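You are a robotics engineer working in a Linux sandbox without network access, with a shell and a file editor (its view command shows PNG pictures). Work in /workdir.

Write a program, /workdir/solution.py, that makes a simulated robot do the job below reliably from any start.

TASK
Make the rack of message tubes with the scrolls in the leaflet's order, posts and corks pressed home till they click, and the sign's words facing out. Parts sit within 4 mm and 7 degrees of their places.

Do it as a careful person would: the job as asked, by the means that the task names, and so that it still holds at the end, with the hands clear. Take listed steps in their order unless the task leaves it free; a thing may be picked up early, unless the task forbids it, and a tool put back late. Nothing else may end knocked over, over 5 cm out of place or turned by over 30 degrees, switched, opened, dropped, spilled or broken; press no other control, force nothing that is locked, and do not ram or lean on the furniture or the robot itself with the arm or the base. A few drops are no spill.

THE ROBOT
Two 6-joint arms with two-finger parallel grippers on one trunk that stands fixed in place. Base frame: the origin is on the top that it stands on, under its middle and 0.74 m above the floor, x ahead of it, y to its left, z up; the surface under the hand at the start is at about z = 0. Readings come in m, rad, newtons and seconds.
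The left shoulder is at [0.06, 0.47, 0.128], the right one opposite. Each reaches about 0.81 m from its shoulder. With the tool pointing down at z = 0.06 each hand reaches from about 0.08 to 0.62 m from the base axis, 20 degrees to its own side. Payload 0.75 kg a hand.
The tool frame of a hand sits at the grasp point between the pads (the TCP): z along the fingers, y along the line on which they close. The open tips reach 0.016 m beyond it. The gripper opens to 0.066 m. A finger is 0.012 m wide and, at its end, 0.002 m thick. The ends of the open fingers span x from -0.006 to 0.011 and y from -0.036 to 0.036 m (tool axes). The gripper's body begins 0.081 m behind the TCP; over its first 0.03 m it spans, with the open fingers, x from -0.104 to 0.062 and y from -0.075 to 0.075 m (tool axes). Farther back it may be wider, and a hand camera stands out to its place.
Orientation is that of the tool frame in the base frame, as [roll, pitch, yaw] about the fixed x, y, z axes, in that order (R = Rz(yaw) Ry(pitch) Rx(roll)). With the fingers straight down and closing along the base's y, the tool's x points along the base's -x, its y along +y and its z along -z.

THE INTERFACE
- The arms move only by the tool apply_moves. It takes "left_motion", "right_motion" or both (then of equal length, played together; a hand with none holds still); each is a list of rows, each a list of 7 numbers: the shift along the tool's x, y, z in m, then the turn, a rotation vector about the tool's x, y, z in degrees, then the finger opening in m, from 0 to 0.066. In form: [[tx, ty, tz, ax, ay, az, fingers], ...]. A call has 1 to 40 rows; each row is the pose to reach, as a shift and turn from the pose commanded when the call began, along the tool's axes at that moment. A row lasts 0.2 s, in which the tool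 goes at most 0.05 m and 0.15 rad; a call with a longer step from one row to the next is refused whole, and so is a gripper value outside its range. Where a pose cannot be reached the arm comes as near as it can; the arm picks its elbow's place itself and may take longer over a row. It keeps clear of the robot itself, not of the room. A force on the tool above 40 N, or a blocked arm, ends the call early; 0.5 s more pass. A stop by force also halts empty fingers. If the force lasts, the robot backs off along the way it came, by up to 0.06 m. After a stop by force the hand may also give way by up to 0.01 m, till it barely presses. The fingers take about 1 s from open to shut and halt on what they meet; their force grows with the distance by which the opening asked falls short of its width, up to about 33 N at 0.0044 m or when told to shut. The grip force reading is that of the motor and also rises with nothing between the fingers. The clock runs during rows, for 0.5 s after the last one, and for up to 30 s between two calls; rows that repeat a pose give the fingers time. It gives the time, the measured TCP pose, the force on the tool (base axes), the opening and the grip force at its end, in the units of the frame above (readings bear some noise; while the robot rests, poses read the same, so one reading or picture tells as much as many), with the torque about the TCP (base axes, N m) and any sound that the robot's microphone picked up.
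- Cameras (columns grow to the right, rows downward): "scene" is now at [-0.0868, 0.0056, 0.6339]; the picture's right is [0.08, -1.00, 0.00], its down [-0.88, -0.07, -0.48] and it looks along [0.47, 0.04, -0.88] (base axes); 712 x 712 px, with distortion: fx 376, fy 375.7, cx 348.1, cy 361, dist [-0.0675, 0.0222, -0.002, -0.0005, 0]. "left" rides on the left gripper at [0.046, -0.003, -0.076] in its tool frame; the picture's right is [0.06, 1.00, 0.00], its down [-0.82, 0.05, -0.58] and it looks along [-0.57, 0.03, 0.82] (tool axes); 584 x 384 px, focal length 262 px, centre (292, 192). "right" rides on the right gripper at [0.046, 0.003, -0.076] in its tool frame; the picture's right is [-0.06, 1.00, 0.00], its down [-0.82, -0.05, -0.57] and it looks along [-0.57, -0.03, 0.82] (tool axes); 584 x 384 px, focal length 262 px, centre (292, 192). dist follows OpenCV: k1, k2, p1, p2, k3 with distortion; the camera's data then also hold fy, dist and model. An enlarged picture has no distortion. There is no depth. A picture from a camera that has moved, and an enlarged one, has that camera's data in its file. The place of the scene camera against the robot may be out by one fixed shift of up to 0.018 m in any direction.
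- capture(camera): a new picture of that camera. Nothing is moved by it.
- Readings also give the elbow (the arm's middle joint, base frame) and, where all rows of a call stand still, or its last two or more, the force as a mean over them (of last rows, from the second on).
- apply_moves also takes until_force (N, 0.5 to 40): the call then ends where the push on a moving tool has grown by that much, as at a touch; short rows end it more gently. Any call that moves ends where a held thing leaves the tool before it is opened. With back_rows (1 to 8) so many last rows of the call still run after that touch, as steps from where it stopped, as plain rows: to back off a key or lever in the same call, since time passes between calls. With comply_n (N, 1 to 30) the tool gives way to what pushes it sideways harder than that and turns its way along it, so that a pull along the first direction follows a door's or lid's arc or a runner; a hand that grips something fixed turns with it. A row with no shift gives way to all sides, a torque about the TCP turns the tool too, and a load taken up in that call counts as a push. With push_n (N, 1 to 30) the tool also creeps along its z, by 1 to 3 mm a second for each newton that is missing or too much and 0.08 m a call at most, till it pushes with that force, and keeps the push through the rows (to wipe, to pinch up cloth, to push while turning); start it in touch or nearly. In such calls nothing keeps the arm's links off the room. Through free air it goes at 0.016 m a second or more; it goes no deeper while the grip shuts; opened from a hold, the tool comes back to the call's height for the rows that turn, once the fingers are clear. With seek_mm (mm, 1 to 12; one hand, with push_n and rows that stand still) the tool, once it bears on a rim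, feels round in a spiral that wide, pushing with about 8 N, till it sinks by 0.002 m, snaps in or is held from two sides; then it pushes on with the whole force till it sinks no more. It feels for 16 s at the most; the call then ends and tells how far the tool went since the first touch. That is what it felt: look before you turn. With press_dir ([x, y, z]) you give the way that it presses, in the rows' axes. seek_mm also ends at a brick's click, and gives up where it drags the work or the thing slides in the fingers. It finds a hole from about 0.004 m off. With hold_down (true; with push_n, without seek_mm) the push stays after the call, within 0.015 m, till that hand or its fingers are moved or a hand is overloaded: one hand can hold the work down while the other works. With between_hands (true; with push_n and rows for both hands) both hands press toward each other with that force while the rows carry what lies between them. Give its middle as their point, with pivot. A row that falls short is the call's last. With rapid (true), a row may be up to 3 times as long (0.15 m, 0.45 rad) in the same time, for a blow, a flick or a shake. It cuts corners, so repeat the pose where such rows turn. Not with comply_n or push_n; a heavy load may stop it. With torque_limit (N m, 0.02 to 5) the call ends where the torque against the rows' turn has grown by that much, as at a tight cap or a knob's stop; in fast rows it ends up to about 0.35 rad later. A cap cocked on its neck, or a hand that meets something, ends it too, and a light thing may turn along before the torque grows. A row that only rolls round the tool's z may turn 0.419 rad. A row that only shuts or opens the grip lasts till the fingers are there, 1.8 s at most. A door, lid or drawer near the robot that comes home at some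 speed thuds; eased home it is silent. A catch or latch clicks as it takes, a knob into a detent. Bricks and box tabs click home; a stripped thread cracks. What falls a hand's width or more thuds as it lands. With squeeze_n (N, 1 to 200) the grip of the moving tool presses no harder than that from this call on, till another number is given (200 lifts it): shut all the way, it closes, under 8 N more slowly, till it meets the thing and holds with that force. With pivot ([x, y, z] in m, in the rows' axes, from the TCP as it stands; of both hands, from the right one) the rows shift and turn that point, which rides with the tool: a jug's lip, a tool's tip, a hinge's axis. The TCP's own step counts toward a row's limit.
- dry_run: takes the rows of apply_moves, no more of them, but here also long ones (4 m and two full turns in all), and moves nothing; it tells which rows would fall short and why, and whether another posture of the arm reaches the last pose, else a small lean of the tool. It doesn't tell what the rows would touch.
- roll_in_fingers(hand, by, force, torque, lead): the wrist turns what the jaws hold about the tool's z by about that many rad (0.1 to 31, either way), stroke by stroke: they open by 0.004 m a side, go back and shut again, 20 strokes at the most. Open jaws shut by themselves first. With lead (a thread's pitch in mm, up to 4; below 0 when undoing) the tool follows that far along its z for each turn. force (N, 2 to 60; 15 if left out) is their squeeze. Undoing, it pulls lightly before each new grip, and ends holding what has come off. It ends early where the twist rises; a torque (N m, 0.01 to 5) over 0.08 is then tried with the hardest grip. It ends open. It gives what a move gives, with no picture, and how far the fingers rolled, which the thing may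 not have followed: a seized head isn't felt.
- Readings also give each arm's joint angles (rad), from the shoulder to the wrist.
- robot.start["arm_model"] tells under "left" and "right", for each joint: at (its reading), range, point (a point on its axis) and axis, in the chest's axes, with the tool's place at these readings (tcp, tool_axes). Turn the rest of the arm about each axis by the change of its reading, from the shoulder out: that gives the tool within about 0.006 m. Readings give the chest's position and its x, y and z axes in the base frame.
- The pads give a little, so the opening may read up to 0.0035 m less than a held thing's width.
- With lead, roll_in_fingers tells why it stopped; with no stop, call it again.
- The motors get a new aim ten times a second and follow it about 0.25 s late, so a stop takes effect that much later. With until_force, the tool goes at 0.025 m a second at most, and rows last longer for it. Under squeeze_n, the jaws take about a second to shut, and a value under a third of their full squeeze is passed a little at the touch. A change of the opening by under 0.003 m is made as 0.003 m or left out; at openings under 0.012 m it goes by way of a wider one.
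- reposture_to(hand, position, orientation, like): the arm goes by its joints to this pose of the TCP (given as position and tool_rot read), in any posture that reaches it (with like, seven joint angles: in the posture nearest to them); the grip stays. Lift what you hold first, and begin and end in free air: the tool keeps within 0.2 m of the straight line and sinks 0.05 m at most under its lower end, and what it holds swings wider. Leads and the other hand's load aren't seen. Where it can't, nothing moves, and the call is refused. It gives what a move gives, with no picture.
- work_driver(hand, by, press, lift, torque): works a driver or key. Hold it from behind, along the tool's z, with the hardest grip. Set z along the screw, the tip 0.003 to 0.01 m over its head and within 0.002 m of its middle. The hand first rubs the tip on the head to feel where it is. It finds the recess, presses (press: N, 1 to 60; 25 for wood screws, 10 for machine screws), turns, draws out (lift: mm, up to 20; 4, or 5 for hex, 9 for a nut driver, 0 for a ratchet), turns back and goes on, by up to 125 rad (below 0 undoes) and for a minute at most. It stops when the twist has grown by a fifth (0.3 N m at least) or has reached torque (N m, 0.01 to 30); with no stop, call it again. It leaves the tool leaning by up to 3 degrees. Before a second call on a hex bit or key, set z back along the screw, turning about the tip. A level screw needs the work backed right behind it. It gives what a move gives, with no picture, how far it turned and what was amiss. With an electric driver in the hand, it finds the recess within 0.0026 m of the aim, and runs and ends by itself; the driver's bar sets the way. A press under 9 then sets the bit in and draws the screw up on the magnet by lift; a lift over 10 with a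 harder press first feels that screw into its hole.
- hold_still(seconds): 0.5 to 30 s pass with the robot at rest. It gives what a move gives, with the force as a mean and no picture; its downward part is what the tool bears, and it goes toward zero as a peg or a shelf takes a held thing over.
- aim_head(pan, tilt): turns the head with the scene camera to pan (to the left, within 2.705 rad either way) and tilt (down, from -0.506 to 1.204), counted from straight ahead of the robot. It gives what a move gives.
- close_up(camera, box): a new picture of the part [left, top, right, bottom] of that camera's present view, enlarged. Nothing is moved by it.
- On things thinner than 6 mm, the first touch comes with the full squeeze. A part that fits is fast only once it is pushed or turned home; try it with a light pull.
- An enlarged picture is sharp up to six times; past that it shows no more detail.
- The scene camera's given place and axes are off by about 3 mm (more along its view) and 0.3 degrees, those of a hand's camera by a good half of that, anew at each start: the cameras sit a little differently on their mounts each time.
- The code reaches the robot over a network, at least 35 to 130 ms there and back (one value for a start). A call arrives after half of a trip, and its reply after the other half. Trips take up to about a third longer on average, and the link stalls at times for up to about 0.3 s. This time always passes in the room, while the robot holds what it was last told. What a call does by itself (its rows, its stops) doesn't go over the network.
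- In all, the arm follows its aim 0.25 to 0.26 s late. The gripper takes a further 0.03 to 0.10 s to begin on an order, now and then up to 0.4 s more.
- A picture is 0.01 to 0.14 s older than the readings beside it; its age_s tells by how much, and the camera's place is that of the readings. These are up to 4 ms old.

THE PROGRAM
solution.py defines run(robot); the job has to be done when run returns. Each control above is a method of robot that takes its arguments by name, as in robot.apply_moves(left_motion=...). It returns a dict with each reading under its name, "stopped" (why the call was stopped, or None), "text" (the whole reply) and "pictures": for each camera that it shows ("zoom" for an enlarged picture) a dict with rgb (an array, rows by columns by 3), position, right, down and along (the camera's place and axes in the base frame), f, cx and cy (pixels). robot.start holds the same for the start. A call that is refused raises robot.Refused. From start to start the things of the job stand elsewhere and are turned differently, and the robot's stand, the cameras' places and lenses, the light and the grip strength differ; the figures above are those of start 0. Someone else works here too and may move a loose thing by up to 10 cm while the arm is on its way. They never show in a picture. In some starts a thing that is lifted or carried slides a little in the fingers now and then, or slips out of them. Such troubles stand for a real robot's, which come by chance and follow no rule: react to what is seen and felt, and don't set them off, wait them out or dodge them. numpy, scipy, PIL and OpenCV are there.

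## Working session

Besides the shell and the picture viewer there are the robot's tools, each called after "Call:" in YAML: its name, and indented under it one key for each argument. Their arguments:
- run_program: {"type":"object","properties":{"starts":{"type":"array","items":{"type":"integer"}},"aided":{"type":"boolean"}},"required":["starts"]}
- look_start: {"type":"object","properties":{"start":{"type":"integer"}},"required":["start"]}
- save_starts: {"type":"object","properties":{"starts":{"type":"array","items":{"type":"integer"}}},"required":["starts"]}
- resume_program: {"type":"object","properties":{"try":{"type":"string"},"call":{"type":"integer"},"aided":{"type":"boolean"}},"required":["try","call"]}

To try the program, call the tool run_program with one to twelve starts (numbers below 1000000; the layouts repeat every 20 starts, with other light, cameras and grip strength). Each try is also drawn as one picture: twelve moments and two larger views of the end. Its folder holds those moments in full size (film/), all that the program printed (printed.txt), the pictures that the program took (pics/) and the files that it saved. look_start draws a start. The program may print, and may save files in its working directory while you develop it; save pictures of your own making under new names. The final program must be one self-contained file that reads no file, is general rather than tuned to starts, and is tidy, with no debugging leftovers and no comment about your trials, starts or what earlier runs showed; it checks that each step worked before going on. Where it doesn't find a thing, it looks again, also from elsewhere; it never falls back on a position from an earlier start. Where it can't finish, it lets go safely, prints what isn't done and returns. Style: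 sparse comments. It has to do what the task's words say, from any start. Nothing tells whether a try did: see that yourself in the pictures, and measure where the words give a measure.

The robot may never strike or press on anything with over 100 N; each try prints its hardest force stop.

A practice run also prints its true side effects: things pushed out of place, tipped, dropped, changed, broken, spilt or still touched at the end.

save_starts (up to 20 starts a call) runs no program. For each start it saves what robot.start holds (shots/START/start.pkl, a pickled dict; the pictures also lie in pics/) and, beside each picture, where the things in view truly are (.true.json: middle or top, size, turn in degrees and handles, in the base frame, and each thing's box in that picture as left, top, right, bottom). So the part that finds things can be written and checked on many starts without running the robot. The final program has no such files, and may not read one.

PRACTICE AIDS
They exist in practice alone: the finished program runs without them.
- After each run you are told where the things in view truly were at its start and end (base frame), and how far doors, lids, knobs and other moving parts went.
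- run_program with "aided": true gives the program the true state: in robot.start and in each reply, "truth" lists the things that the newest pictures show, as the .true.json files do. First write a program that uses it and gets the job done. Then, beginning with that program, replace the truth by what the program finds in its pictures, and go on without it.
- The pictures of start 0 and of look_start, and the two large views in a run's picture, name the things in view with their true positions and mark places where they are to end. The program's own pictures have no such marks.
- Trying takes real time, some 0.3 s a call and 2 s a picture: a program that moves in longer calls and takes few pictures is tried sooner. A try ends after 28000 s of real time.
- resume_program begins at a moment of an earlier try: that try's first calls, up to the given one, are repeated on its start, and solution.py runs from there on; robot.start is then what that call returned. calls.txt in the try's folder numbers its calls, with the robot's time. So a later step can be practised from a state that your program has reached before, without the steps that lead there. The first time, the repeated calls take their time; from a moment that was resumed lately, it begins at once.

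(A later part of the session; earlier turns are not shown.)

```bash
cd /workdir; cat src/e_arm.py src/f_plan.py
```

```text
# ---------------------------------------------------------------- the arms

UPPER_ARM, FOREARM, HAND, CRANK = 0.30594, 0.300, 0.1998, 0.1974
JOINT_LOW = np.array([-2.9, -1.7, 0.55, -1.35, 0.25, -2.9])
JOINT_HIGH = np.array([2.9, 1.15, 2.95, 1.35, 2.1, 2.9])
JOINT_STIFFNESS = np.array([43, 265, 227, 10, 37, 10.4])
# By how much a joint trails its aim: from friction, and for each metre of the hand's lever.
JOINT_FRICTION = np.array([3.7, 9.5, 6.1, 2.5, 4.9, 5.6]) * 1e-3
JOINT_SAG = np.array([0, 47, 22, 140, 48, 0]) * 1e-3
SHOULDER = np.eye(6)[1]
FINGER_TIP, WIDE_OPEN = 0.016, 0.066
# Spread of the errors in the joint readings, the shoulder's place, and the camera's place and turn.
CALIBRATION_PRIOR = weights([0.015] * 3, [0.05] * 3, [0.008] * 3, [0.002] * 3, [0.005] * 3)
VIEW_NOISE = inv(weights([0.0002] * 3, [0.0007] * 3))


def forward(q):
    waist = turn(2, q[..., 0])
    R = waist @ turn(1, q[..., 1] + q[..., 2])
    wrist = (waist @ turn(1, q[..., 1] + CRANK))[..., 2] * UPPER_ARM + R[..., 2] * FOREARM
    R = R @ turn(2, q[..., 3]) @ turn(1, q[..., 4]) @ turn(2, q[..., 5])
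    return frame(wrist + R[..., 2] * HAND, R)


def inverse(T):
    w = T[..., :3, 3] - T[..., :3, 2] * HAND
    waist, out = np.arctan2(w[..., 1], w[..., 0]), norm(w[..., :2], axis=-1)
    bend = np.arccos(np.clip(((w ** 2).sum(-1) - UPPER_ARM ** 2 - FOREARM ** 2) / (2 * UPPER_ARM * FOREARM), -1, 1))
    upper = np.arctan2(out, w[..., 2]) - np.arctan2(FOREARM * np.sin(bend), UPPER_ARM + FOREARM * np.cos(bend))
    R = np.swapaxes(turn(2, waist) @ turn(1, upper + bend), -1, -2) @ T[..., :3, :3]
    return np.stack([waist, upper - CRANK, bend + CRANK, np.arctan2(R[..., 1, 2], R[..., 0, 2]),
                     np.arccos(np.clip(R[..., 2, 2], -1, 1)), np.arctan2(R[..., 2, 1], -R[..., 2, 0])], -1)


def jacobian(q, about):
    return offset(forward(q + np.eye(6) * 1e-5) @ frame(about), forward(q) @ frame(about)).T / 1e-5


def lead(q, ways):
    """How far the aim runs ahead of joints that move the given ways (-1 to 1)."""
    sag = -JOINT_SAG * jacobian(q, [0, 0, -0.12])[2]
    return ways * (JOINT_FRICTION + 0.4 * abs(sag)) - sag


def pointing(azimuth, tilt=0.0, roll=0.0):
    return turn(2, azimuth) @ turn(1, np.pi - tilt) @ turn(2, roll)


def finger_points(opening, side):
    points = []
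    for back in (0, 0.004, 0.009, 0.015, 0.022, 0.030, 0.040, 0.052, 0.066, 0.078):
        k = min(back / 0.066, 1)
        xs = np.linspace(-0.004 - 0.025 * k, 0.010 + 0.018 * k, 3 + int(3 * k))
        points.append(lattice(xs, side * (opening / 2 + np.array([0, 0.002 + 0.024 * k])), [FINGER_TIP - back]))
    return np.vstack(points)


def gripper_points(opening):
    """Points on the gripper's skin, and the room that each should keep."""
    fingers = np.vstack([finger_points(opening, side) for side in (-1, 1)])
    body = np.vstack([
        lattice(np.linspace(-0.032, 0.032, 5), np.linspace(-0.075, 0.075, 11), [-0.078]),
        lattice([-0.032, 0.032], np.linspace(-0.075, 0.075, 7), [-0.105]),
        lattice([0.046, 0.062], [-0.015, 0, 0.015], [-0.078, -0.100]),
        lattice(np.linspace(-0.104, -0.050, 4), [-0.024, 0, 0.024], [-0.088]),
        lattice([-0.115], [-0.024, 0, 0.024], [-0.110, -0.135]),
        lattice([-0.04, 0, 0.04], [-0.04, 0, 0.04], [-0.14, -0.18, -0.22])])
    points = np.vstack([fingers, body])
    return points, np.clip((FINGER_TIP - points[:, 2]) * 0.06, 0, 0.012)


class Arm:
    def __init__(self, robot, side):
        self.robot, self.side, self.sign = robot, side, 1 if side == 'left' else -1
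        self.stand = frame([0.06, 0.47 * self.sign, 0.128])
        self.origin = np.eye(4)
        self.errors, self.covariance, self.views = np.zeros(15), inv(CALIBRATION_PRIOR), []
        self.opening, self.held, self.heard = WIDE_OPEN, None, ''
        self.read(robot.start)
        self.aim = self.joints
        self.mount = inv(self.stand @ forward(self.joints)) @ stated_pose(robot.start['pictures'][side])
        self.rest = inverse(frame([0.19, -0.02 * self.sign, 0.172], pointing(0)))

    def read(self, reply):
        self.heard += str(reply.get('heard') or '')
        R = Rotation.from_euler('xyz', reply[self.side + '_tool_rot']).as_matrix()
        self.joints = inverse(inv(self.stand) @ frame(reply[self.side + '_position'], R))
        self.width = reply[self.side + '_gripper_width']

    def tool(self, q, errors=None):
        errors = self.errors if errors is None else errors
        return frame(errors[6:9]) @ self.origin @ self.stand @ forward(q + errors[:6])

    def camera(self, q, errors):
        return self.tool(q, errors) @ frame(errors[9:12]) @ self.mount @ frame(R=rot(errors[12:]))

    def joints_for(self, T):
        return inverse(inv(frame(self.errors[6:9]) @ self.origin @ self.stand) @ T) - self.errors[:6]

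    @property
    def pose(self):
        return self.tool(self.joints)

    @property
    def shoulder(self):
        return (self.origin @ self.stand)[:3, 3]

    def reset(self):
        """Goes to the resting pose, after which the commanded pose is known."""
        T = self.stand @ forward(self.rest)
        self.read(self.robot.reposture_to(hand=self.side, position=T[:3, 3].tolist(),
                                          orientation=Rotation.from_matrix(T[:3, :3]).as_euler('xyz').tolist()))
        self.aim = self.rest

    def play(self, aims, **options):
        """One row for each set of joints."""
        for first in range(0, len(aims), 40):
            chunk = np.array(aims[first:first + 40])
            steps = offset(inv(forward(self.aim)) @ forward(chunk), np.eye(4))
            rows = np.c_[steps[:, :3], steps[:, 3:] / DEG, np.full(len(chunk), self.opening)]
            reply = self.robot.apply_moves(**{self.side + '_motion': rows.tolist()}, **options)
            self.read(reply)
            self.aim = self.joints if reply['stopped'] else chunk[-1]
            if reply['stopped']:
                raise Setback(reply['stopped'])

    def sweep(self, vias, step=0.035):
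        """Moves the aim through the sets of joints, in rows no longer than the step."""
        aims, last = [], self.aim
        for q in vias:
            poses = forward(np.linspace(last, q, 9))
            travel = offset(poses[1:], poses[:-1])
            n = 8 * max(norm(travel[:, :3], axis=1).max() / step, norm(travel[:, 3:], axis=1).max() / 0.13)
            aims += list(np.linspace(last, q, int(n) + 2)[1:])
            last = q
        self.play(aims)

    def line(self, goal, step=0.012):
        """Takes the tool straight to the goal, taking up the joints' slack first."""
        change = offset(goal, self.pose)
        n = int(max(norm(change[:3]) / step, norm(change[3:]) / 0.08)) + 1
        path = self.joints_for(nudged(self.pose, np.outer(np.arange(n + 1) / n, change)))
        if abs(np.diff(path, axis=0)).max() > 0.5:
            raise Setback('the %s arm has no straight way there' % self.side)
        ways = np.clip(np.gradient(path, axis=0) * n / 0.004, -1, 1)
        self.sweep([q + lead(q, way) for q, way in zip(path, ways)], 2 * step)

    def error(self, goal, about):
        return offset(goal @ frame(about), self.pose @ frame(about))

    def motion(self, about):
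        """How a point of the tool shifts and turns with each joint."""
        return np.kron(np.eye(2), self.origin[:3, :3]) @ jacobian(self.joints + self.errors[:6], about)

    def align(self, goal, about, span, within, tries=12):
        """Puts the tool where lowering the shoulder alone takes it to the goal; a turn counts times its span."""
        scale = np.r_[1, 1, 1, span]
        others = np.diag([0.01, 0, 0.02, 0.03, 0.02, 0.02])
        for _ in range(tries):
            J, e = self.motion(about) * scale[:, None], self.error(goal, about) * scale
            e -= J[:, 1] * e[2] / J[2, 1]
            if norm(e) < within:
                return True
            step = np.linalg.solve(J.T @ J + others ** 2, J.T @ e) * (1 - SHOULDER)
            ways = np.sign(step) * (abs(step) > 0.0004)
            now, least = self.aim - self.joints, lead(self.joints, 0.3 * ways)
            self.play([self.joints + step + np.where((least - now) * ways > 0, least, now)])
        return False

    @property
    def push(self):
        """The downward force that the shoulder has beyond its friction."""
        beyond = (self.aim - self.joints - lead(self.joints, 1))[1]
        return beyond * JOINT_STIFFNESS[1] / norm(forward(self.joints)[:2, 3])

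    def sink(self, goal, about, force=4.0):
        """Lowers the tool by the shoulder; gives how far above the goal it was held up."""
        for _ in range(25):
            left = -self.error(goal, about)[2]
            if left < 0.0006 or self.push > force:
                break
            slack = max(0, (self.joints + lead(self.joints, 0.8) - self.aim)[1])
            self.play([self.aim + SHOULDER * (slack - min(0.8 * left + 0.0002, 0.004) / self.motion(about)[2, 1])])
        return left

    def bear(self, force, about, twist=0.0):
        """Has a point of the tool push with that force, and twist about the upright."""
        torques = self.motion(about).T @ np.r_[force, 0, 0, twist]
        self.sweep([self.joints + lead(self.joints, SHOULDER) + torques / JOINT_STIFFNESS], 0.008)

    def grip(self, opening, **options):
        self.opening = opening
        self.play([self.aim], **options)

    def look(self, things):
        """A picture by the hand's camera; where it shows the mat well, it also refines the calibration."""
        picture = self.robot.capture(camera=self.side)['pictures'][self.side]
        q = self.joints = inverse(inv(self.stand) @ stated_pose(picture) @ inv(self.mount))
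        view = View(picture, self.camera(q, self.errors))
        for side in (-1, 1):
            view.blot(view.free, carry(self.tool(q), finger_points(self.width + 0.002, side)))
        view.free = cv2.erode(view.free, np.ones((7, 7)))
        J = np.stack([offset(self.camera(q, self.errors + e * 1e-5), view.pose) for e in np.eye(15)], 1) / 1e-5
        spread = J @ self.covariance @ J.T + 9 * VIEW_NOISE
        unsure = np.trace(spread[3:, 3:]) > 0.012 ** 2
        info = view.locate(spread, things, (8, 4, 3) if unsure else (), search=unsure)
        view.located = info is not None
        if view.located:
            self.views.append((q, view.pose, np.linalg.cholesky(inv(inv(info + np.eye(6)) + VIEW_NOISE))))
            self.calibrate()
        view.pose = self.camera(q, self.errors)
        return view

    def calibrate(self):
        q, seen, root = (np.array(a) for a in zip(*self.views))

        def misfit(errors):
            return np.einsum('ni,nij->nj', offset(self.camera(q, errors), seen), root).ravel()

        for scale in (300.0, 20.0, 4.0):
            self.errors, info = solve(misfit, CALIBRATION_PRIOR / scale ** 2, scale, self.errors, 2)
        self.covariance = inv(info * scale ** 2 + CALIBRATION_PRIOR)


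# ---------------------------------------------------------------- planning

# The height on a thing that is gripped, and the tool's z at which that point lies.
GRIP_POINT = {'post': (0.029, 0.008), 'tube': (0.074, 0.007), 'cork': (0.0165, 0.0115), 'scroll': (0.059, 0.009),
              'plate': (0.003, 0.011), 'sign': (0.027, 0.0135)}
OPENING = {'post': 0.028, 'tube': 0.034, 'cork': 0.035, 'scroll': 0.024, 'plate': 0.056, 'sign': 0.0125}
PAD_X = 0.003
PITCHES = np.array([-180, -150, -135, -120, -90, -55, -45, -35, -25, -12, 0, 12, 22, 32, 42, 52, 60, 90, 120, 135, 150]) * DEG
TRANSFER_COST = 2.5


def holds_for(kind):
    """Poses of a thing in the tool frame; at pitch 0 the fingers point at its top."""
    height, depth = GRIP_POINT[kind]
    if kind in ROUND:
        shallow = max(depth, FINGER_TIP - 0.35 * SOLIDS[kind][0][0] - 0.001)
        grips = [(shallow if abs(p) > 0.5 else depth, turn(1, np.pi + p)) for p in PITCHES]
    else:
        grips = [(depth, turn(1, np.pi + p) @ turn(2, s * np.pi / 2)) for p in PITCHES[7:14] for s in (1, -1)]
    return np.array([frame([PAD_X, 0, z], R) @ frame([0, 0, -height]) for z, R in grips])


def spins(kind, pose):
    """The poses that look the same as this one."""
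    if kind not in ROUND:
        return pose @ frame(R=turn(2, np.array([0, np.pi] if kind == 'plate' else [0])))
    if abs(pose[2, 2]) > 0.9:
        return pose @ frame(R=turn(2, np.arange(36) * 10 * DEG))
    level = unit(np.cross(UP, pose[:3, 2]))
    flat = frame(pose[:3, 3], np.c_[np.cross(level, pose[:3, 2]), level, pose[:3, 2]])
    return flat @ frame(R=turn(2, np.add.outer([0, 180], [0, -12, 12, -25, 25]).ravel() * DEG))


def reachable(q):
    return ((q > JOINT_LOW) & (q < JOINT_HIGH)).all(-1)


class Space:
    """What the grippers must keep off, and the height that clears the parts."""

    def __init__(self, things, fixed):
        self.footprints = fixed + [row for t in things for row in t.footprints()]
        self.clear = 0.022 + max([0.06] + [row[-1] for t in things if t.kind != 'leaflet' for row in t.footprints()])

    def hover(self, tools, lowest=1.0):
        """Raises the tool poses till the fingers and the lowest point of their load clear the parts."""
        return lifted(tools, np.maximum(self.clear - np.minimum(lowest, tools[..., 2, 3] - 0.018), 0.02))

    def rate(self, arms, thing, pose, holds, care=1.0):
        """For each arm and hold, the cost of coming straight down to the thing at that pose, and the best tool pose."""
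        tools = spins(thing.kind, pose) @ inv(holds)[:, None]
        hovers = self.hover(tools, carry(pose, thing.corners())[:, 2].min())
        cost = []
        for arm in arms:
            q, above = arm.joints_for(tools), arm.joints_for(hovers)
            ok = reachable(q) & reachable(above) & (abs(q - above).max(-1) < 1.2) & (tools[..., 2, 2] < -0.45)
            strain = 0.6 * q[..., 3] ** 2 + 0.04 * q[..., 5] ** 2 + np.exp((JOINT_LOW[2] - above[..., 2]) / 0.12)
            cost.append(np.where(ok, strain + 2 * care * (1 + tools[..., 2, 2]), np.inf))
        cost = np.array(cost)
        ok = np.isfinite(cost).any(0)
        if ok.any():
            points, margin = gripper_points(OPENING[thing.kind])
            P = carry(tools[ok], points)
            room = (distances(self.footprints, P) - margin).min(1)
            ground = (distances([(0, 0, 0, *MAT_HALF, 0, MAT_TOP), (0, 0, 0, 9, 9, 0, 0)], P) - margin).min(1)
            cost[:, ok] += np.exp(np.minimum(1.2 - room / 0.003 + 2 * (room < 0.001), 9)) + np.exp(np.minimum(-ground / 0.001, 9))
            cost[:, ok] += np.where((room > -0.002) & (ground > -0.0015), 0, np.inf)
        return cost.min(-1), tools[np.arange(len(holds)), cost.argmin(-1)]

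    def spots(self, count):
        """Free places well apart, in the scene camera's sight."""
        xy = lattice(np.arange(-0.22, 0.03, 0.01), np.arange(-0.37, 0.375, 0.01))
        low, high = (distances(self.footprints, np.c_[xy, np.full(len(xy), z)]) for z in (0.0, 0.05))
        worth = np.minimum(low, 0.05) + np.minimum(high, 0.06) - 0.03 * abs(xy[:, 1]) - 0.02 * (floor_at(xy) == 0)
        free = (low > 0.024) & (abs((abs(xy) - MAT_HALF).max(1)) > 0.028)
        found = []
        while free.any() and len(found) < count:
            i = np.argmax(np.where(free, worth, -1))
            found.append((np.r_[xy[i], floor_at(xy[i])], min(low[i], abs((abs(xy[i]) - MAT_HALF).max()))))
            free &= norm(xy - xy[i], axis=1) > 0.075
        return found

    def resting_poses(self, thing, upright):
        """Poses in which the thing may be put down for a while: on its foot, or else in the other ways."""
        spots = self.spots(12)
        if upright:
            return [frame(p) for p, _ in spots] if thing.kind != 'scroll' else []
        roomy = [p for p, room in spots if room > thing.length / 2 + 0.012][:4]
        lying = [frame(p + thing.radius * UP, turn(2, a * DEG) @ turn(1, np.pi / 2)) @ frame([0, 0, -thing.length / 2])
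                 for p in roomy for a in range(0, 360, 60)]
        if thing.kind == 'cork':
            return [frame(p + thing.length * UP, turn(0, np.pi)) for p in roomy] + lying
        return lying

    def route(self, arm, goal):
        """Joint vias from the arm's aim to the goal that keep the gripper and its load off the things."""
        points, margin = gripper_points(max(arm.opening, 0.03))
        if arm.held:
            load = carry(arm.held.seat, arm.held.corners())
            points, margin = np.vstack([points, load]), np.r_[margin, np.zeros(len(load))]
        best = None
        for up, inward in ((0, 0), (0.02, 0), (0.04, 0.03), (0.06, 0.07), (0.08, 0.12), (0.10, 0.2)):
            between = np.linspace(arm.aim, goal, 5)[1:-1]
            T = arm.tool(between)
            vias = arm.joints_for(frame(up * UP + inward * unit((arm.shoulder - T[:, :3, 3]) * [1, 1, 0])) @ T)
            vias = [between[1]] if not up else list(vias[reachable(vias) & (abs(vias - between).max(1) < 1.2)])
            path = np.vstack([np.linspace(a, b, 8) for a, b in zip([arm.aim] + vias, vias + [goal])])[2:-2]
            room = (distances(self.footprints, carry(lifted(arm.tool(path), -0.008), points)) - margin).min()
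            if best is None or room > best[0] + 0.002:
                best = room, vias + [goal]
            if room > 0.008:
                break
        return best[1]


def plan(site, things, goal, care=1.0, without=()):
    """The first move on the cheapest way of one of the things to the goal, or with no goal onto its foot at a free spot.

    Gives the cost, the thing, the arm, the hold and the pose to take it to.
    """
    holds, arms = holds_for(things[0].kind), site.arms
    picks = np.array([site.space(t, *without).rate(arms, t, t.pose, holds)[0] for t in things])
    space = site.space(*things[:len(things) == 1], *without)
    ends = [goal] if goal is not None else site.space(*without, ahead=True).resting_poses(things[0], True)
    poses, costs = [], []
    for stage in range(3 if things[0].kind in ROUND and np.isfinite(picks).any() else 1):
        more = ends if stage == 0 else site.space(*without, ahead=True).resting_poses(things[0], stage == 1)
        poses += more
        costs += [space.rate(arms, things[0], pose, holds, care if stage == 0 else 1.0)[0] for pose in more]
        table = np.array(costs).reshape(-1, len(arms), len(holds))
        to_go = np.where(np.arange(len(poses)) < len(ends), 0, np.inf)
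        for _ in range(4):
            onward = table + to_go[:, None, None]
            via = TRANSFER_COST + (table + onward.min(0, initial=np.inf)).min((1, 2))
            to_go = np.minimum(to_go, via)
        total = picks + onward.min(0, initial=np.inf)
        if total.min() < picks.min() + (stage + 1) * (TRANSFER_COST + 1.5 * stage):
            break
    if not np.isfinite(total).any():
        return np.inf, None, None, None, None
    t, a, h = np.unravel_index(total.argmin(), total.shape)
    return total.min(), things[t], arms[a], holds[h], poses[onward[:, a, h].argmin()]
```

```bash
cd /workdir; cat src/g_site.py src/h_hands.py src/i_job.py
```

```text
# ---------------------------------------------------------------- the workplace

MAT_AREA = (-MAT_HALF, MAT_HALF)
WORK_AREA = (np.array([-0.27, -0.52]), np.array([0.28, 0.54]))
# Upright columns (x, y, radius, top) that hold the trunk and the arms' feet.
ROBOT_COLUMNS = [(0.03, 0, 0.03, 0.7), (0.03, 0, 0.055, 0.03), (0.06, 0.47, 0.125, 0.03), (0.06, -0.47, 0.125, 0.03),
                 (0.06, 0.47, 0.08, 0.2), (0.06, -0.47, 0.08, 0.2)]
TUBE_SEAT = BASE_HEIGHT - POCKET_DEPTH
SEAT_HEIGHT = {'post': BASE_HEIGHT, 'plate': BASE_HEIGHT + POST_BODY, 'tube': TUBE_SEAT, 'scroll': TUBE_SEAT + 0.003,
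               'cork': TUBE_SEAT + 0.076, 'sign': BASE_HEIGHT - SLOT_DEPTH}
# Places of the left hand over the mat (x, y, azimuth, tilt) from which its camera surveys it.
TOUR = [(-0.10, 0.22, 0, 0), (0.06, 0.25, 0, 0.1), (-0.03, 0.08, -1.5, 0.45), (0.0, 0.28, 1.4, 0), (-0.02, 0.2, 2.0, -0.2)]


class Site:
    """What is known of the table, and the looking that keeps it so."""

    def __init__(self, robot):
        self.robot, self.things, self.stands = robot, [], []
        self.arms = [Arm(robot, side) for side in ('left', 'right')]
        for arm in self.arms:
            arm.reset()
        robot.aim_head(pan=0.0, tilt=0.9)
        self.raw = robot.capture(camera='scene')['pictures']['scene']
        self.find_mat()
        for kind in ('base', 'plate', 'tube block', 'scroll block', 'sign'):
            self.things += find([self.scene], kind, 1, MAT_AREA, self.things)
        self.base = self.one('base')
        sign = Thing('sign', self.one('sign').pose).footprints()[0]
        self.stands = [(*self.one('plate').footprints()[0][:-1], MAT_TOP + PLATE_STAND),
                       (*sign[:2], 0, 0.012, 0.027, 0, MAT_TOP + 0.010)]

    def all(self, kind):
        return [t for t in self.things if t.kind == kind]

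    def one(self, kind):
        if not self.all(kind):
            raise Trouble('the %s is not to be seen' % kind)
        return self.all(kind)[0]

    def loose(self, kind, hue=None):
        return [t for t in self.all(kind) if t.bearer is not self.base and hue in (None, t.hue)]

    def place(self, kind, y=0.0):
        """Where such a part ends."""
        return self.base.pose @ frame([SLOT_X if kind == 'sign' else ROW_X, y, SEAT_HEIGHT[kind]])

    def space(self, *without, ahead=False):
        """The room as it is without some things, or as it will be with the rack built."""
        fixed = [(*(self.origin @ [x, y, 0, 1])[:2], 0, 0, 0, r, top) for x, y, r, top in ROBOT_COLUMNS]
        things = [t for t in self.things if t not in without]
        if ahead:
            things += [Thing('plate', self.place('plate'))] + [Thing('cork', self.place('cork', y)) for y in POCKETS]
        return Space(things, fixed + self.stands)

    def zoom(self, points, eye, least=0.0):
        """An enlarged picture of the scene camera that takes in the points."""
        d = carry(inv(eye), points)
        uv = d[:, :2] / d[:, 2:]
        middle, half = (uv.min(0) + uv.max(0)) / 2, max(np.ptp(uv, axis=0).max() / 2, least)
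        k1, k2 = self.raw.get('dist', [0, 0])[:2]
        r2 = middle @ middle
        centre = middle * (1 + k1 * r2 + k2 * r2 ** 2) * self.raw['f'] + [self.raw['cx'], self.raw['cy']]
        size = self.raw['rgb'].shape[0]
        half = np.clip(half * self.raw['f'], size / 12, size / 2 - 1)
        centre = np.clip(centre, half, size - half)
        box = np.r_[centre - half, centre + half].round().astype(int).tolist()
        return self.robot.close_up(camera='scene', box=box)['pictures']['zoom']

    def panorama(self):
        (x0, y0), (x1, y1) = WORK_AREA
        strips = [lattice([x0, x1], [y], [0, 0.04]) for y in np.linspace(y0, y1, 7)[1::2]]
        pictures = [self.zoom(np.vstack([s, s + [0, 0.06, 0], s - [0, 0.06, 0]]), self.eye) for s in strips]
        self.scene = View(stitch(pictures, np.median([p['f'] for p in pictures])), self.eye)
        return self.scene

    def find_mat(self):
        stated = stated_pose(self.raw)
        picture = self.zoom(lattice([0.12, 0.72], [-0.45, 0.45], [0, 0.1]), stated)
        view = View(picture, stated)
        cells = lattice(np.arange(0, 0.8, 0.003), np.arange(-0.7, 0.7, 0.003), [MAT_TOP])
        teal = view.sample(view.teal * (view.green > 0.12), view.project(cells)).reshape(len(np.unique(cells[:, 0])), -1) > 0.5
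        count, labels, stats, _ = cv2.connectedComponentsWithStats(cv2.morphologyEx(teal.astype('u1'), cv2.MORPH_OPEN, np.ones((3, 3))))
        if count < 2:
            raise Trouble('the mat is not to be seen')
        centre, _, angle = cv2.minAreaRect(cells[labels.ravel() == 1 + stats[1:, 4].argmax(), :2].astype('f4'))
        view.pose = inv(frame([*centre, 0], turn(2, ((angle + 45) % 90 - 45) * DEG))) @ stated
        view.locate(inv(weights([0.02] * 3, [0.02] * 3)), [], (16, 8, 4, 2))
        self.eye = view.pose
        if self.panorama().locate(inv(weights([0.01] * 3, [0.01] * 3)), [], (10, 4)) is None:
            raise Trouble("the mat's grid can't be made out")
        self.eye = view.pose = self.scene.pose
        origin = self.eye @ inv(stated)
        yaw = turn(2, np.arctan2(origin[1, 0], origin[0, 0]))
        self.origin = frame((self.eye[:3, 3] - yaw @ stated[:3, 3]) * [1, 1, 0], yaw)
        for arm in self.arms:
            arm.origin = self.origin
        leaflet = find_leaflet(view)
        if leaflet is None:
            raise Trouble('the leaflet is not to be seen')
        self.things.append(leaflet)

    def travel(self, arm, joints):
        for other in self.arms:
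            if other is not arm:
                self.park(other)
        arm.sweep(self.space(arm.held).route(arm, joints))

    def park(self, arm):
        if arm.aim is not arm.rest:
            arm.sweep(self.space(arm.held).route(arm, arm.rest))
            arm.aim = arm.rest

    def tour(self, arm, stops=TOUR):
        views = []
        for x, y, azimuth, tilt in stops:
            joints = arm.joints_for(frame([x, y * arm.sign, 0.21], pointing(azimuth * arm.sign, tilt)))
            if reachable(joints):
                self.travel(arm, joints)
                arm.play([arm.aim])
                views.append(arm.look(self.things))
        return [view for view in views if view.located]

    def find_scrolls(self):
        block = self.one('scroll block')
        for x, y, _ in HOLES['scroll block']:
            scroll = Thing('scroll', block.pose @ frame([x, y, HOLE_FLOOR]))
            upper = carry(scroll.pose, lattice([0], [-0.002, 0, 0.002], np.linspace(0.042, 0.058, 8)))
            scroll.hue = tuple(np.median(self.scene.sample(tones(self.scene), self.scene.project(upper)), 0))
            scroll.rest_on(block, scroll.pose)
            self.things.append(scroll)
        self.hues = [t.hue for t in self.all('scroll')]

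    def survey(self):
        """Finds the loose parts anew."""
        views = [self.scene] + [view for arm in self.arms for view in self.tour(arm)]
        self.things = [t for t in self.things if t.bearer or t.kind not in ROUND]
        for kind, count in (('tube', 5), ('post', 2), ('cork', 5)):
            if count > len(self.all(kind)):
                self.things += find(views, kind, count - len(self.all(kind)), WORK_AREA, self.things)
        for hue in self.hues:
            if not any(t.hue == hue for t in self.all('scroll')):
                self.things += find(views, 'scroll', 1, WORK_AREA, self.things, hue)


# ---------------------------------------------------------------- handling

SQUEEZE = {'post': 200, 'tube': 22, 'cork': 200, 'scroll': 10, 'plate': 200, 'sign': 22}
ROUND_SPAN = (0.04, 0.04, 0.015)


def lowest(thing, pose=None):
    return carry(thing.pose if pose is None else pose, thing.corners())[:, 2].min()


def rise(site, arm):
    """Lifts the hand straight up till it clears the parts."""
    hover = site.space(arm.held).hover(arm.pose, lowest(arm.held) if arm.held else 1.0)
    steps = lifted(arm.pose, np.linspace(0.01, hover[2, 3] - arm.pose[2, 3], 12))
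    within = arm.joints_for(steps)[:, 2] > 0.4
    arm.line(steps[max(within.sum() - 1, 0)])


def come_over(site, arm, tool):
    low = lowest(arm.held, tool @ arm.held.seat) if arm.held else 1.0
    joints = arm.joints_for(site.space(arm.held).hover(tool, low))
    site.travel(arm, joints + lead(joints, -0.5 * SHOULDER))


def tool_for(site, arm, thing, pose, hold, care=1.0):
    cost, tools = site.space(thing).rate([arm], thing, pose, hold[None], care)
    if not np.isfinite(cost).all():
        raise Setback('no room for the %s hand with the %s' % (arm.side, thing.kind))
    return tools[0, 0]


def alike(kind, pose, near):
    """Of the poses that look like this one, the one turned most like the near one."""
    R = near[:3, :3].T @ pose[:3, :3]
    spin = np.arctan2(R[0, 1] - R[1, 0], R[0, 0] + R[1, 1])
    return pose @ frame(R=turn(2, spin if kind in ROUND else np.pi * round(spin / np.pi)))


def see_hold(arm, view):
    """Measures how the thing sits in the fingers."""
    thing = arm.held
    pads = arm.pose @ frame([PAD_X, 0, GRIP_POINT[thing.kind][1]])
    firm = refit(thing, [view], [], prior_about(thing, pads, [0.001, 0.0006, 0.001], [0.006, 0.012, 0.006]), 0.003)
    seat = thing.seat
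    slid = refit(thing, [view], [], prior_about(thing, pads, [0.005, 0.001, 0.005], [0.015, 0.15, 0.015]), 0.012)
    if slid < firm + 0.06:
        thing.seat = seat


def see_thing(site, arm, thing):
    view = arm.look(site.things)
    if thing.bearer:
        prior = prior_about(thing, thing.pose, [0.002, 0.002, 0.001], [0.06, 0.06, 0.01])
    else:
        prior = rest_prior(thing)
    if refit(thing, [view], site.things, prior, 0.007) < 0.35:
        raise Setback('the %s is not where it was' % thing.kind)


def pick(site, arm, thing, hold):
    about = np.array([PAD_X, 0, GRIP_POINT[thing.kind][1]])
    tool = tool_for(site, arm, thing, thing.pose, hold)
    top = carry(thing.pose, thing.corners())[:, 2].max()
    arm.opening = OPENING[thing.kind]
    come_over(site, arm, tool)
    arm.line(lifted(tool, top + 0.035 - tool[2, 3]))
    see_thing(site, arm, thing)
    tool = tool_for(site, arm, thing, thing.pose, hold)
    arm.line(lifted(tool, top + 0.024 - tool[2, 3]))
    arm.line(lifted(tool, 0.005), 0.008)
    arm.align(tool, about, ROUND_SPAN, 0.0009, 6)
    if arm.sink(tool, about) > 0.003:
        raise Setback('the fingers met something above the %s' % thing.kind)
    thing.rest_on(arm, tool @ hold)
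    arm.grip(0, squeeze_n=SQUEEZE[thing.kind])
    thing.rest_on(arm, tool @ hold)
    if not -0.0045 < arm.width - 2 * thing.radius < 0.002:
        thing.rest_on(None, tool @ hold)
        raise Setback('the fingers missed the %s' % thing.kind)
    arm.held = thing
    grip = thing.seat @ frame([0, 0, GRIP_POINT[thing.kind][0]])
    pitch = Rotation.from_matrix(grip[:3, :3] @ hold[:3, :3].T).as_rotvec()[1]
    thing.seat = frame(grip[:3, 3] * [1, 0, 1], turn(1, pitch) @ hold[:3, :3]) @ frame([0, 0, -GRIP_POINT[thing.kind][0]])
    rise(site, arm)


def bring(site, arm, pose, gap, care=1.0):
    """Carries the held thing to the gap above the pose and looks at it there."""
    thing = arm.held
    tool = tool_for(site, arm, thing, pose, thing.seat, care)
    if norm(arm.error(tool, thing.seat[:3, 3]) * [1, 1, 0, 0.05, 0.05, 0.05]) > 0.012:
        if lowest(thing) < site.space(thing).clear - 0.01:
            rise(site, arm)
        come_over(site, arm, tool)
    arm.line(lifted(tool, gap))
    view = arm.look(site.things)
    see_hold(arm, view)
    return view


def holding(arm, pose):
    """The tool pose, near the present one, that has the held thing at the pose."""
    return alike(arm.held.kind, pose, arm.held.pose) @ inv(arm.held.seat)


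def let_go(site, arm, bearer, pose):
    thing, arm.held = arm.held, None
    thing.rest_on(bearer, pose)
    arm.play([arm.aim - SHOULDER * max(0, (arm.aim - arm.joints - lead(arm.joints, 0.6))[1])])
    arm.grip(OPENING[thing.kind])
    rise(site, arm)


def put_down(site, arm, pose):
    thing = arm.held
    bring(site, arm, pose, 0.022)
    tool, about = holding(arm, pose), thing.seat[:3, 3]
    arm.line(lifted(tool, 0.006), 0.008)
    arm.align(tool, about, (0.15, 0.15, 0.015), 0.003, 4)
    arm.sink(lifted(tool, -0.004), about, 2.0)
    let_go(site, arm, None, frame([*(thing.at()[:2] - pose[:2, 3]), 0]) @ pose)


def fetch(site, kind, hue, goal, care):
    """Gets such a part into a hand that can take it to the goal, putting it down on the way where needed."""
    things = site.loose(kind, hue)
    for _ in range(6):
        if not things:
            raise Setback('no %s is to be seen' % kind)
        _, thing, arm, hold, pose = plan(site, things, goal, care)
        if thing is None:
            raise Setback('no %s can be gripped' % kind)
        pick(site, arm, thing, hold)
        if pose is goal:
            return arm
        put_down(site, arm, pose)
        things = [thing]
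    raise Setback("the %s couldn't be gripped as it is needed" % kind)


def shelve(site, thing):
    """Stands the thing at a free spot; tells whether there was a way."""
    for _ in range(4):
        _, found, arm, hold, pose = plan(site, [thing], None)
        if found is None:
            return False
        pick(site, arm, thing, hold)
        put_down(site, arm, pose)
        if thing.standing:
            return True
    return False


# ---------------------------------------------------------------- the steps

DOWN = -UP


def see_rack(site, views):
    site.base.pose = levelled(site.base.pose, MAT_TOP)
    if refit(site.base, views, site.things, weights([0.003, 0.003, 0.0004], [0.002, 0.002, 0.015]), 0.005) < 0.3:
        raise Setback('the base is not where it was')


def see_tube(site, view, y):
    """The pose of the mouth of the tube in that pocket; tubes lean a little."""
    tube = min((t for t in site.all('tube') if t.bearer is site.base), key=lambda t: abs(t.seat[1, 3] - y))
    tube.pose = site.place('tube', y)
    pivot = tube.pose @ frame([0, 0, 0.027])
    refit(tube, [view], site.things, prior_about(tube, pivot, [0.0008, 0.0008, 0.0006], [0.025, 0.025, 0.01]), 0.004)
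    return tube.pose @ frame([0, 0, tube.length])


def rub(arm, goal, about, twist):
    """Feels round for the opening under a light push; tells whether the thing went in."""
    centre = arm.pose
    for k in range(18):
        way = np.array([np.cos(2.4 * k), np.sin(2.4 * k), 0])
        away = arm.error(centre, about)[:3] * [1, 1, 0]
        arm.bear(2.5 * DOWN + way * (0.8 + 0.08 * k) + away * 300, about, twist * (-1) ** k * (0.8 + 0.08 * k))
        if -arm.error(goal, about)[2] < 0.0015:
            return True
        if norm(away) > 0.005:
            break
    return False


def enter(arm, mouth, depth, span=ROUND_SPAN, within=0.0005, twist=0.0):
    """Lowers the held thing through the pose at which it meets its opening, by that depth."""
    tool, about = holding(arm, mouth), arm.held.seat[:3, 3]
    arm.line(lifted(tool, 0.005), 0.008)
    arm.align(tool, about, span, within)
    goal = lifted(tool, -depth)
    return arm.sink(goal, about) < 0.0015 or rub(arm, goal, about, twist)


def press(arm, about):
    """Pushes down ever harder till the part clicks."""
    for force in (5, 8, 11, 14, 17, 20):
        if 'snap' in arm.heard:
            break
        arm.bear(force * DOWN, about)
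    arm.bear(0 * DOWN, about)
    return 'snap' in arm.heard


def mount_post(site, arm, y):
    post = arm.held
    for _ in range(4):
        see_rack(site, [bring(site, arm, site.place('post', y), 0.028, CARE['post'])])
        arm.heard = ''
        if enter(arm, lifted(site.place('post', y), 0.010), 0.007) and press(arm, post.seat[:3, 3]):
            site.base.riders.append(post)
            return let_go(site, arm, site.base, site.place('post', y))
    raise Setback("the post didn't click home")


def mount_plate(site, arm, y):
    plate = arm.held
    for _ in range(4):
        see_rack(site, [bring(site, arm, site.place('plate'), 0.028, CARE['plate'])])
        if enter(arm, lifted(site.place('plate'), 0.010), 0.009, (0.05, 0.02, 0.11), twist=0.11):
            site.base.riders.append(plate)
            return let_go(site, arm, site.base, site.place('plate'))
    raise Setback("the plate didn't go over the pins")


def mount_tube(site, arm, y):
    through = SEAT_HEIGHT['plate'] + 0.006 - TUBE_SEAT
    for _ in range(4):
        see_rack(site, [bring(site, arm, site.place('tube', y), through + 0.016, CARE['tube'])])
        seat = site.place('tube', y)
        if enter(arm, lifted(seat, through), 0.006) and enter(arm, lifted(seat, POCKET_DEPTH), POCKET_DEPTH - 0.001):
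            arm.sink(lifted(arm.pose, -0.006), np.zeros(3), 2.0)
            return let_go(site, arm, site.base, seat)
    raise Setback("the tube didn't go into its pocket")


def mount_scroll(site, arm, y):
    for _ in range(4):
        view = bring(site, arm, approach(site, 'scroll', y), SCROLL_DEPTH + 0.025, CARE['scroll'])
        see_rack(site, [view])
        mouth = see_tube(site, view, y)
        if enter(arm, mouth, 0.005, within=0.001):
            deep = holding(arm, mouth @ frame([0, 0, -SCROLL_DEPTH]))
            arm.line(deep, 0.008)
            if abs(arm.error(deep, np.zeros(3))[2]) < 0.006:
                return let_go(site, arm, site.base, site.place('scroll', y))
    raise Setback("the scroll didn't go into its tube")


def mount_cork(site, arm, y):
    cork = arm.held
    for _ in range(4):
        view = bring(site, arm, site.place('cork', y), 0.045, CARE['cork'])
        see_rack(site, [view])
        mouth = see_tube(site, view, y)
        arm.heard = ''
        if enter(arm, mouth, 0.004) and press(arm, cork.seat[:3, 3]):
            return let_go(site, arm, site.base, site.place('cork', y))
    raise Setback("the cork didn't click home")


def mount_sign(site, arm, y):
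    for _ in range(4):
        see_rack(site, [bring(site, arm, approach(site, 'sign', y), 0.018, CARE['sign'])])
        if enter(arm, approach(site, 'sign', y), 0.004, (0.03, 0.02, 0.04), twist=0.03):
            return let_go(site, arm, site.base, site.place('sign'))
    raise Setback("the sign didn't go into its slot")


SCROLL_DEPTH, SIGN_LEAN = 0.042, 10 * DEG
CARE = {'post': 5, 'plate': 3, 'tube': 2, 'scroll': 1, 'cork': 5, 'sign': 3}
MOUNT = {'post': mount_post, 'plate': mount_plate, 'tube': mount_tube, 'scroll': mount_scroll, 'cork': mount_cork,
         'sign': mount_sign}


def approach(site, kind, y):
    """The last pose in which such a part is held."""
    if kind == 'scroll':
        return lifted(site.place('tube', y), 0.085 - SCROLL_DEPTH)
    if kind == 'sign':
        return lifted(site.place('sign'), SLOT_DEPTH) @ frame(R=turn(1, -SIGN_LEAN))
    return site.place(kind, y)


def recover(site):
    for arm in site.arms:
        if arm.held and arm.width < 2 * arm.held.radius - 0.006:
            arm.held.rest_on(None, arm.held.pose)
            arm.held = None
        if arm.held:
            raise Trouble('still holding')
        if arm.aim is not arm.rest:
            arm.grip(max(arm.opening, arm.width + 0.008))
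            rise(site, arm)
            site.park(arm)
            arm.reset()
    site.panorama()
    site.survey()


def persist(site, action, *arguments):
    """Tries the action till it works, looking at everything anew after each setback."""
    for attempt in range(5):
        try:
            if attempt:
                recover(site)
            return action(site, *arguments)
        except Setback as why:
            print('setback:', why)
    raise Trouble('too many setbacks')


def install(site, kind, y, hue=None):
    MOUNT[kind](site, fetch(site, kind, hue, approach(site, kind, y), CARE[kind]), y)


def clear_behind(site):
    """Brings forward the parts that the finished rack would put out of reach."""
    for thing in site.loose('tube') + site.loose('cork'):
        others = site.loose('tube') + site.loose('cork')
        if site.space(*others, ahead=True).rate(site.arms, thing, thing.pose, holds_for(thing.kind))[0].min() > 3:
            shelve(site, thing)


def steps(site):
    order = [site.hues[k] for k in (1, 4, 0, 3, 2)]
    yield from ((install, 'post', y) for y in STUDS)
    yield clear_behind,
    yield install, 'plate', 0.0
    yield from ((install, 'tube', y) for y in POCKETS[::-1])
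    yield from ((install, 'scroll', y, hue) for y, hue in zip(POCKETS, order))
    yield from ((install, 'cork', y) for y in POCKETS)
    yield install, 'sign', 0.0


def run(robot):
    try:
        site = Site(robot)
        site.find_scrolls()
        site.survey()
        for step in steps(site):
            persist(site, *step)
        for arm in site.arms:
            site.park(arm)
    except Trouble as why:
        print('not done:', why)
```

```bash
cd /workdir; cat dev/devtail.py dev/logwrap.py dev/pics.py dev/u9.py dev/x2.py; ls runs; ls runs/010_start3 | head -50
```

```text
import sys,os,time,pickle,traceback,functools; sys.path.insert(0,'/workdir/dev')
import logwrap
np.set_printoptions(precision=1,suppress=True,linewidth=200)
ROBOT=None; LOG=[]; SITE=None
def calls(): return len(ROBOT.log)-1 if isinstance(ROBOT,logwrap.Rec) else ROBOT.i
def note(*a):
    t='[%d] '%calls()+' '.join('%.3g'%x if isinstance(x,(float,np.floating)) else str(x) for x in a)
    if isinstance(ROBOT,logwrap.Rec): open('notes.txt','a').write(t+'\n')
    else: LOG.append(t)
def picture(view,things,col=(255,0,0)):
    img=getattr(view,'img',None)
    for t in things: img=logwrap.draw(view,placed(t.pose,visible_edges(view,t,SITE.things if SITE and t.bearer not in SITE.arms else [])[0]),col,img=img)
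    view.img=img; d='' if isinstance(ROBOT,logwrap.Rec) else '/workdir/v/'
    cv2.imwrite(d+'o%04d%s.jpg'%(calls(),'s'*(view.rgb.shape[1]!=584)),(view.rgb if img is None else img)[:,:,::-1],[1,92])
def wrap(robot):
    global ROBOT
    ROBOT=robot if isinstance(robot,logwrap.Replay) else logwrap.Rec(robot); return ROBOT
def hook(owner,name):
    def deco(f):
        old=owner[name] if isinstance(owner,dict) else getattr(owner,name)
        new=lambda *a,**k: f(old,*a,**k)
        if isinstance(owner,dict): owner[name]=new
        else: setattr(owner,name,new)
    return deco
G=globals()
@hook(G,'refit')
def _(old,thing,views,others,prior,reach):
    c=frame([0,0,thing.length/2]); b=thing.pose@c; r=old(thing,views,others,prior,reach)
    note('  fit',thing.kind,'r%d'%(reach*1e3),offset(thing.pose@c,b)*1e3,r,'' if getattr(views[0],'located',1) else 'unlocated')
    for v in views: picture(v,[thing],(255,255,0) if reach>.01 else (255,0,0))
    return r
@hook(Arm,'align')
def _(old,s,goal,about,span,*a):
    n=calls(); r=old(s,goal,about,span,*a); J=s.motion(about); e=s.error(goal,about); z=e[2]; e-=J[:,1]*e[2]/J[2,1]; e[2]=z
    note('  align',r,calls()-n,e*1e3); return r
@hook(Arm,'sink')
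def _(old,s,goal,about,*a):
    n=calls(); r=old(s,goal,about,*a); note('  sink',calls()-n,s.error(goal,about)*1e3,'push',s.push,s.heard); return r
@hook(Arm,'bear')
def _(old,s,f,about,*a):
    b=s.pose; old(s,f,about,*a); note('   bear',f,*a,-s.error(b,about)*1e3,s.heard)
@hook(Arm,'grip')
def _(old,s,*a,**k):
    old(s,*a,**k); note('  grip',a[0]*1e3,s.width*1e3)
def tilt(T): return round(np.arccos(-T[2,2])/DEG)
@hook(G,'plan')
def _(old,site,things,goal,*a,**k):
    t=time.process_time(); r=old(site,things,goal,*a,**k)
    if r[1]: note('PLAN',r[1].kind,'cost',r[0],r[2].side,'from',r[1].middle*1e3,'up %.1f'%r[1].pose[2,2],'pitch',round(np.arctan2(-r[3][0,2],-r[3][2,2])/DEG),'goal' if r[4] is goal else (r[4][:3,3]*1e3,round(r[4][2,2])),'cpu %.1f'%(time.process_time()-t))
    else: note('PLAN none',things[0].kind)
    return r
@hook(Site,'survey')
def _(old,s,*a):
    global SITE; SITE=s
    r=old(s,*a); note('SURVEY',' '.join('%s%s:%.2f'%(t.kind[0],(t.middle*1e3).round().astype(int),t.score) for t in s.things if t.kind in ROUND and not t.bearer and hasattr(t,'score'))); picture(s.scene,s.things); return r
@hook(G,'recover')
def _(old,s):
    note('RECOVER'); return old(s)
@hook(Setback,'__init__')
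def _(old,s,*a):
    old(s,*a); note('SETBACK',*a)
def dump(site,k):
    keep=site.robot,site.scene; site.robot=site.scene=None
    for a in site.arms: a.robot=None
    try: open('state%02d_%d.pkl'%(k,calls()),'wb').write(logwrap.dumps(site,G))
    finally:
        site.robot,site.scene=keep
        for a in site.arms: a.robot=keep[0]
STEP=[0]
@hook(G,'persist')
def _(old,site,action,*a):
    if isinstance(ROBOT,logwrap.Rec): dump(site,STEP[0]); ROBOT.save()
    note('STEP',STEP[0],*a[:2]); STEP[0]+=1
    return old(site,action,*a)
@hook(G,'run')
def _(old,robot):
    global SITE
    robot=wrap(robot)
    try:
        if os.path.exists('/workdir/dev/resume.txt') and robot.start['t']>1:
            f=[l for l in open('/workdir/dev/resume.txt').read().split() if abs(pickle.load(open(os.path.dirname(l)+'/log.pkl','rb'))[int(l[:-4].split('_')[-1])][2]['t']-robot.start['t'])<.2][0]
            site=SITE=logwrap.loads(open(f,'rb').read(),G); site.robot=robot; STEP[0]=int(os.path.basename(f)[5:7])
            for a in site.arms: a.robot=robot
            for step in list(steps(site))[STEP[0]:]: persist(site,*step)
            for a in site.arms: site.park(a)
        else: old(robot)
    except Trouble as e: print('not done',e)
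    finally: robot.save()
import pickle,glob,cv2,numpy as np
class Rec:
    def __init__(s,robot):
        s.r=robot; s.start=robot.start; s.Refused=robot.Refused; s.log=[('start',{},s.strip(robot.start))]; s.truth=robot.start.get('truth')
    def strip(s,r):
        return {a:(b if a!='pictures' else {c:{x:y for x,y in p.items() if x!='rgb'} for c,p in b.items()}) for a,b in r.items() if a!='truth' or r['pictures']}
    def __getattr__(s,n):
        def f(**k):
            r=getattr(s.r,n)(**k); s.log.append((n,k,s.strip(r))); s.truth=r.get('truth'); return r
        return f
    def save(s): pickle.dump(s.log,open('log.pkl','wb'))
class Done(Exception): pass
class Replay:
    class Refused(Exception): pass
    def __init__(s,d,stop=None):
        s.d=d; s.log=pickle.load(open(d+'/log.pkl','rb')); s.i=0; s.stop=stop; s.num=dict(zip([i for i,l in enumerate(s.log) if l[2]['pictures']],sorted({int(f.split('/')[-1].split('_')[0]) for f in glob.glob(d+'/pics/*.png')}))); s.start=s.get(0); s.truth=s.start.get('truth')
    def get(s,i):
        r=dict(s.log[i][2]); r['pictures']={c:dict(p,rgb=cv2.imread('%s/pics/%03d_%s.png'%(s.d,s.num[i],c))[:,:,::-1].copy()) for c,p in r['pictures'].items()}
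        return r
    def __getattr__(s,n):
        def f(**k):
            s.i+=1
            if s.i>=len(s.log) or s.i==s.stop or s.log[s.i][0]!=n: raise Done((s.i,n))
            r=s.get(s.i); s.truth=r.get('truth',s.truth); return r
        return f
    def save(s): pass
def draw(v,P,col=(255,0,0),img=None,k=1):
    img=cv2.resize(v.rgb,None,fx=k,fy=k,interpolation=cv2.INTER_CUBIC) if img is None else img
    for u in (v.project(P[:,:3])+.5)*k-.5:
        if abs(u).max()<5000: cv2.circle(img,tuple((u*8).astype(int)),6,col,-1,cv2.LINE_AA,3)
    return img
def show(ims,cols,name='/workdir/v/a.png'):
    h=max(i.shape[0] for i in ims);w=max(i.shape[1] for i in ims)
    W=np.zeros((h*((len(ims)+cols-1)//cols),w*cols,3),'u1')
    for k,i in enumerate(ims): W[k//cols*h:k//cols*h+i.shape[0],k%cols*w:k%cols*w+i.shape[1]]=i
    cv2.imwrite(name,W[:,:,::-1])
import io
def dumps(obj,G):
    class P(pickle.Pickler):
        def persistent_id(s,o):
            if isinstance(o,type) and G.get(o.__name__) is o and o.__name__ in ('Site','Thing','Arm','View','Space'): return o.__name__
        def reducer_override(s,o):
            if type(o).__name__ in ('Site','Thing','Arm','View','Space'): return _new,(type(o),),o.__dict__
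            return NotImplemented
    f=io.BytesIO(); P(f).dump(obj); return f.getvalue()
def _new(c): return c.__new__(c)
def loads(b,G):
    class U(pickle.Unpickler):
        def persistent_load(s,n): return G[n]
    return U(io.BytesIO(b)).load()
import cv2,sys,glob
sys.path.insert(0,'/workdir/dev'); import logwrap
ims=[]
for a in sys.argv[1:]:
    d,ns=a.split(':'); d=glob.glob('/workdir/runs/%s_start%s'%tuple(d.split('/')))[0]; fs=sorted(glob.glob(d+'/o*.jpg'))
    for n in ns.split(','):
        f=fs[int(n)] if n[0]=='-' else d+'/o%04d%s.jpg'%(int(n.rstrip('s')),'s'*n.endswith('s'))
        ims.append(cv2.imread(f)[:,:,::-1])
logwrap.show(ims,3 if len(ims)>4 or len(ims)==3 else 2 if ims[0].shape[1]<700 else 1)
import sys; sys.path.insert(0,'/workdir/dev')
exec(open('/workdir/solution.py').read())
for d in ('007_start1','008_start0','008_start2','008_start3'):
    r=wrap(logwrap.Replay('/workdir/runs/'+d,stop=60))
    site=Site(r); site.find_scrolls(); site.survey()
    site.robot=site.scene=None
    for a in site.arms: a.robot=None
    site=logwrap.loads(logwrap.dumps(site,G),G)
    for st in steps(site):
        if len(st)==1:
            for t in site.loose('tube')+site.loose('cork'):
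                c=site.space(*site.loose('tube'),*site.loose('cork'),ahead=True).rate(site.arms,t,t.pose,holds_for(t.kind))[0].min()
                if c>3:
                    c,_,_,_,p=plan(site,[t],None)
                    if p is not None: t.pose=p
            continue
        kind,y=st[1:3]; hue=st[3] if len(st)>3 else None
        c,t,*_=plan(site,site.loose(kind,hue),approach(site,kind,y),CARE[kind])
        (t or site.loose(kind,hue)[0]).rest_on(site.base,site.place(kind,y))
    print('\n'.join(l[5:] for l in LOG)); LOG.clear()
    if len(sys.argv)>1: break

def run(robot):
    robot=wrap(robot)
    arm=Arm(robot,'left'); arm.reset()
    Arm(robot,'right').reset()
    T=frame([.38,.09,.20],pointing(-.9,.2))
    def go(tag,d,n=1):
        arm.play([arm.aim+np.array(d)*1e-3]*n); r=robot.log[-1][2]
        note(tag,(np.array(r['left_joint angles'])[[0,1,3,4,5,6]]*[-1,1,1,-1,1,-1]*1e3-q0*1e3).round().astype(int),(arm.aim-q0)*1e3,(arm.pose[:3,3]-T[:3,3])*1e3)
    q0=arm.joints_for(T); arm.sweep([arm.joints_for(lifted(T,.03))]); arm.line(T)
    for k in range(4): go('still',[0]*6)
    for k in range(6): go('sh',[0,4,0,0,0,0])
    for k in range(10): go('j4',[0,0,0,0,2,0])
    for k in range(2): go('still',[0]*6)
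    for k in range(8): go('j0',[1.5,0,0,0,0,0])
    for k in range(6): go('sh',[0,4,0,0,0,0])
    for k in range(3): go('still',[0]*6,6)
002_start1
003_start0
004_start0
005_start0
005_start1
005_start2
005_start3
005_start4
005_start5
005_start6
005_start7
005_start8
005_start9
006_start0
006_start5
007_start1
008_start0
008_start2
008_start3
009_start4
009_start5
010_start0
010_start1
010_start3
011_start3
calls.txt
film
film.png
log.pkl
notes.txt
o0039s.jpg
o0043.jpg
o0052.jpg
o0061.jpg
o0070.jpg
o0087.jpg
o0096.jpg
o0104.jpg
o0113.jpg
o0131.jpg
o0143.jpg
pics
printed.txt
solution.py
state00_39.pkl
state01_84.pkl
state02_128.pkl
state03_128.pkl
```

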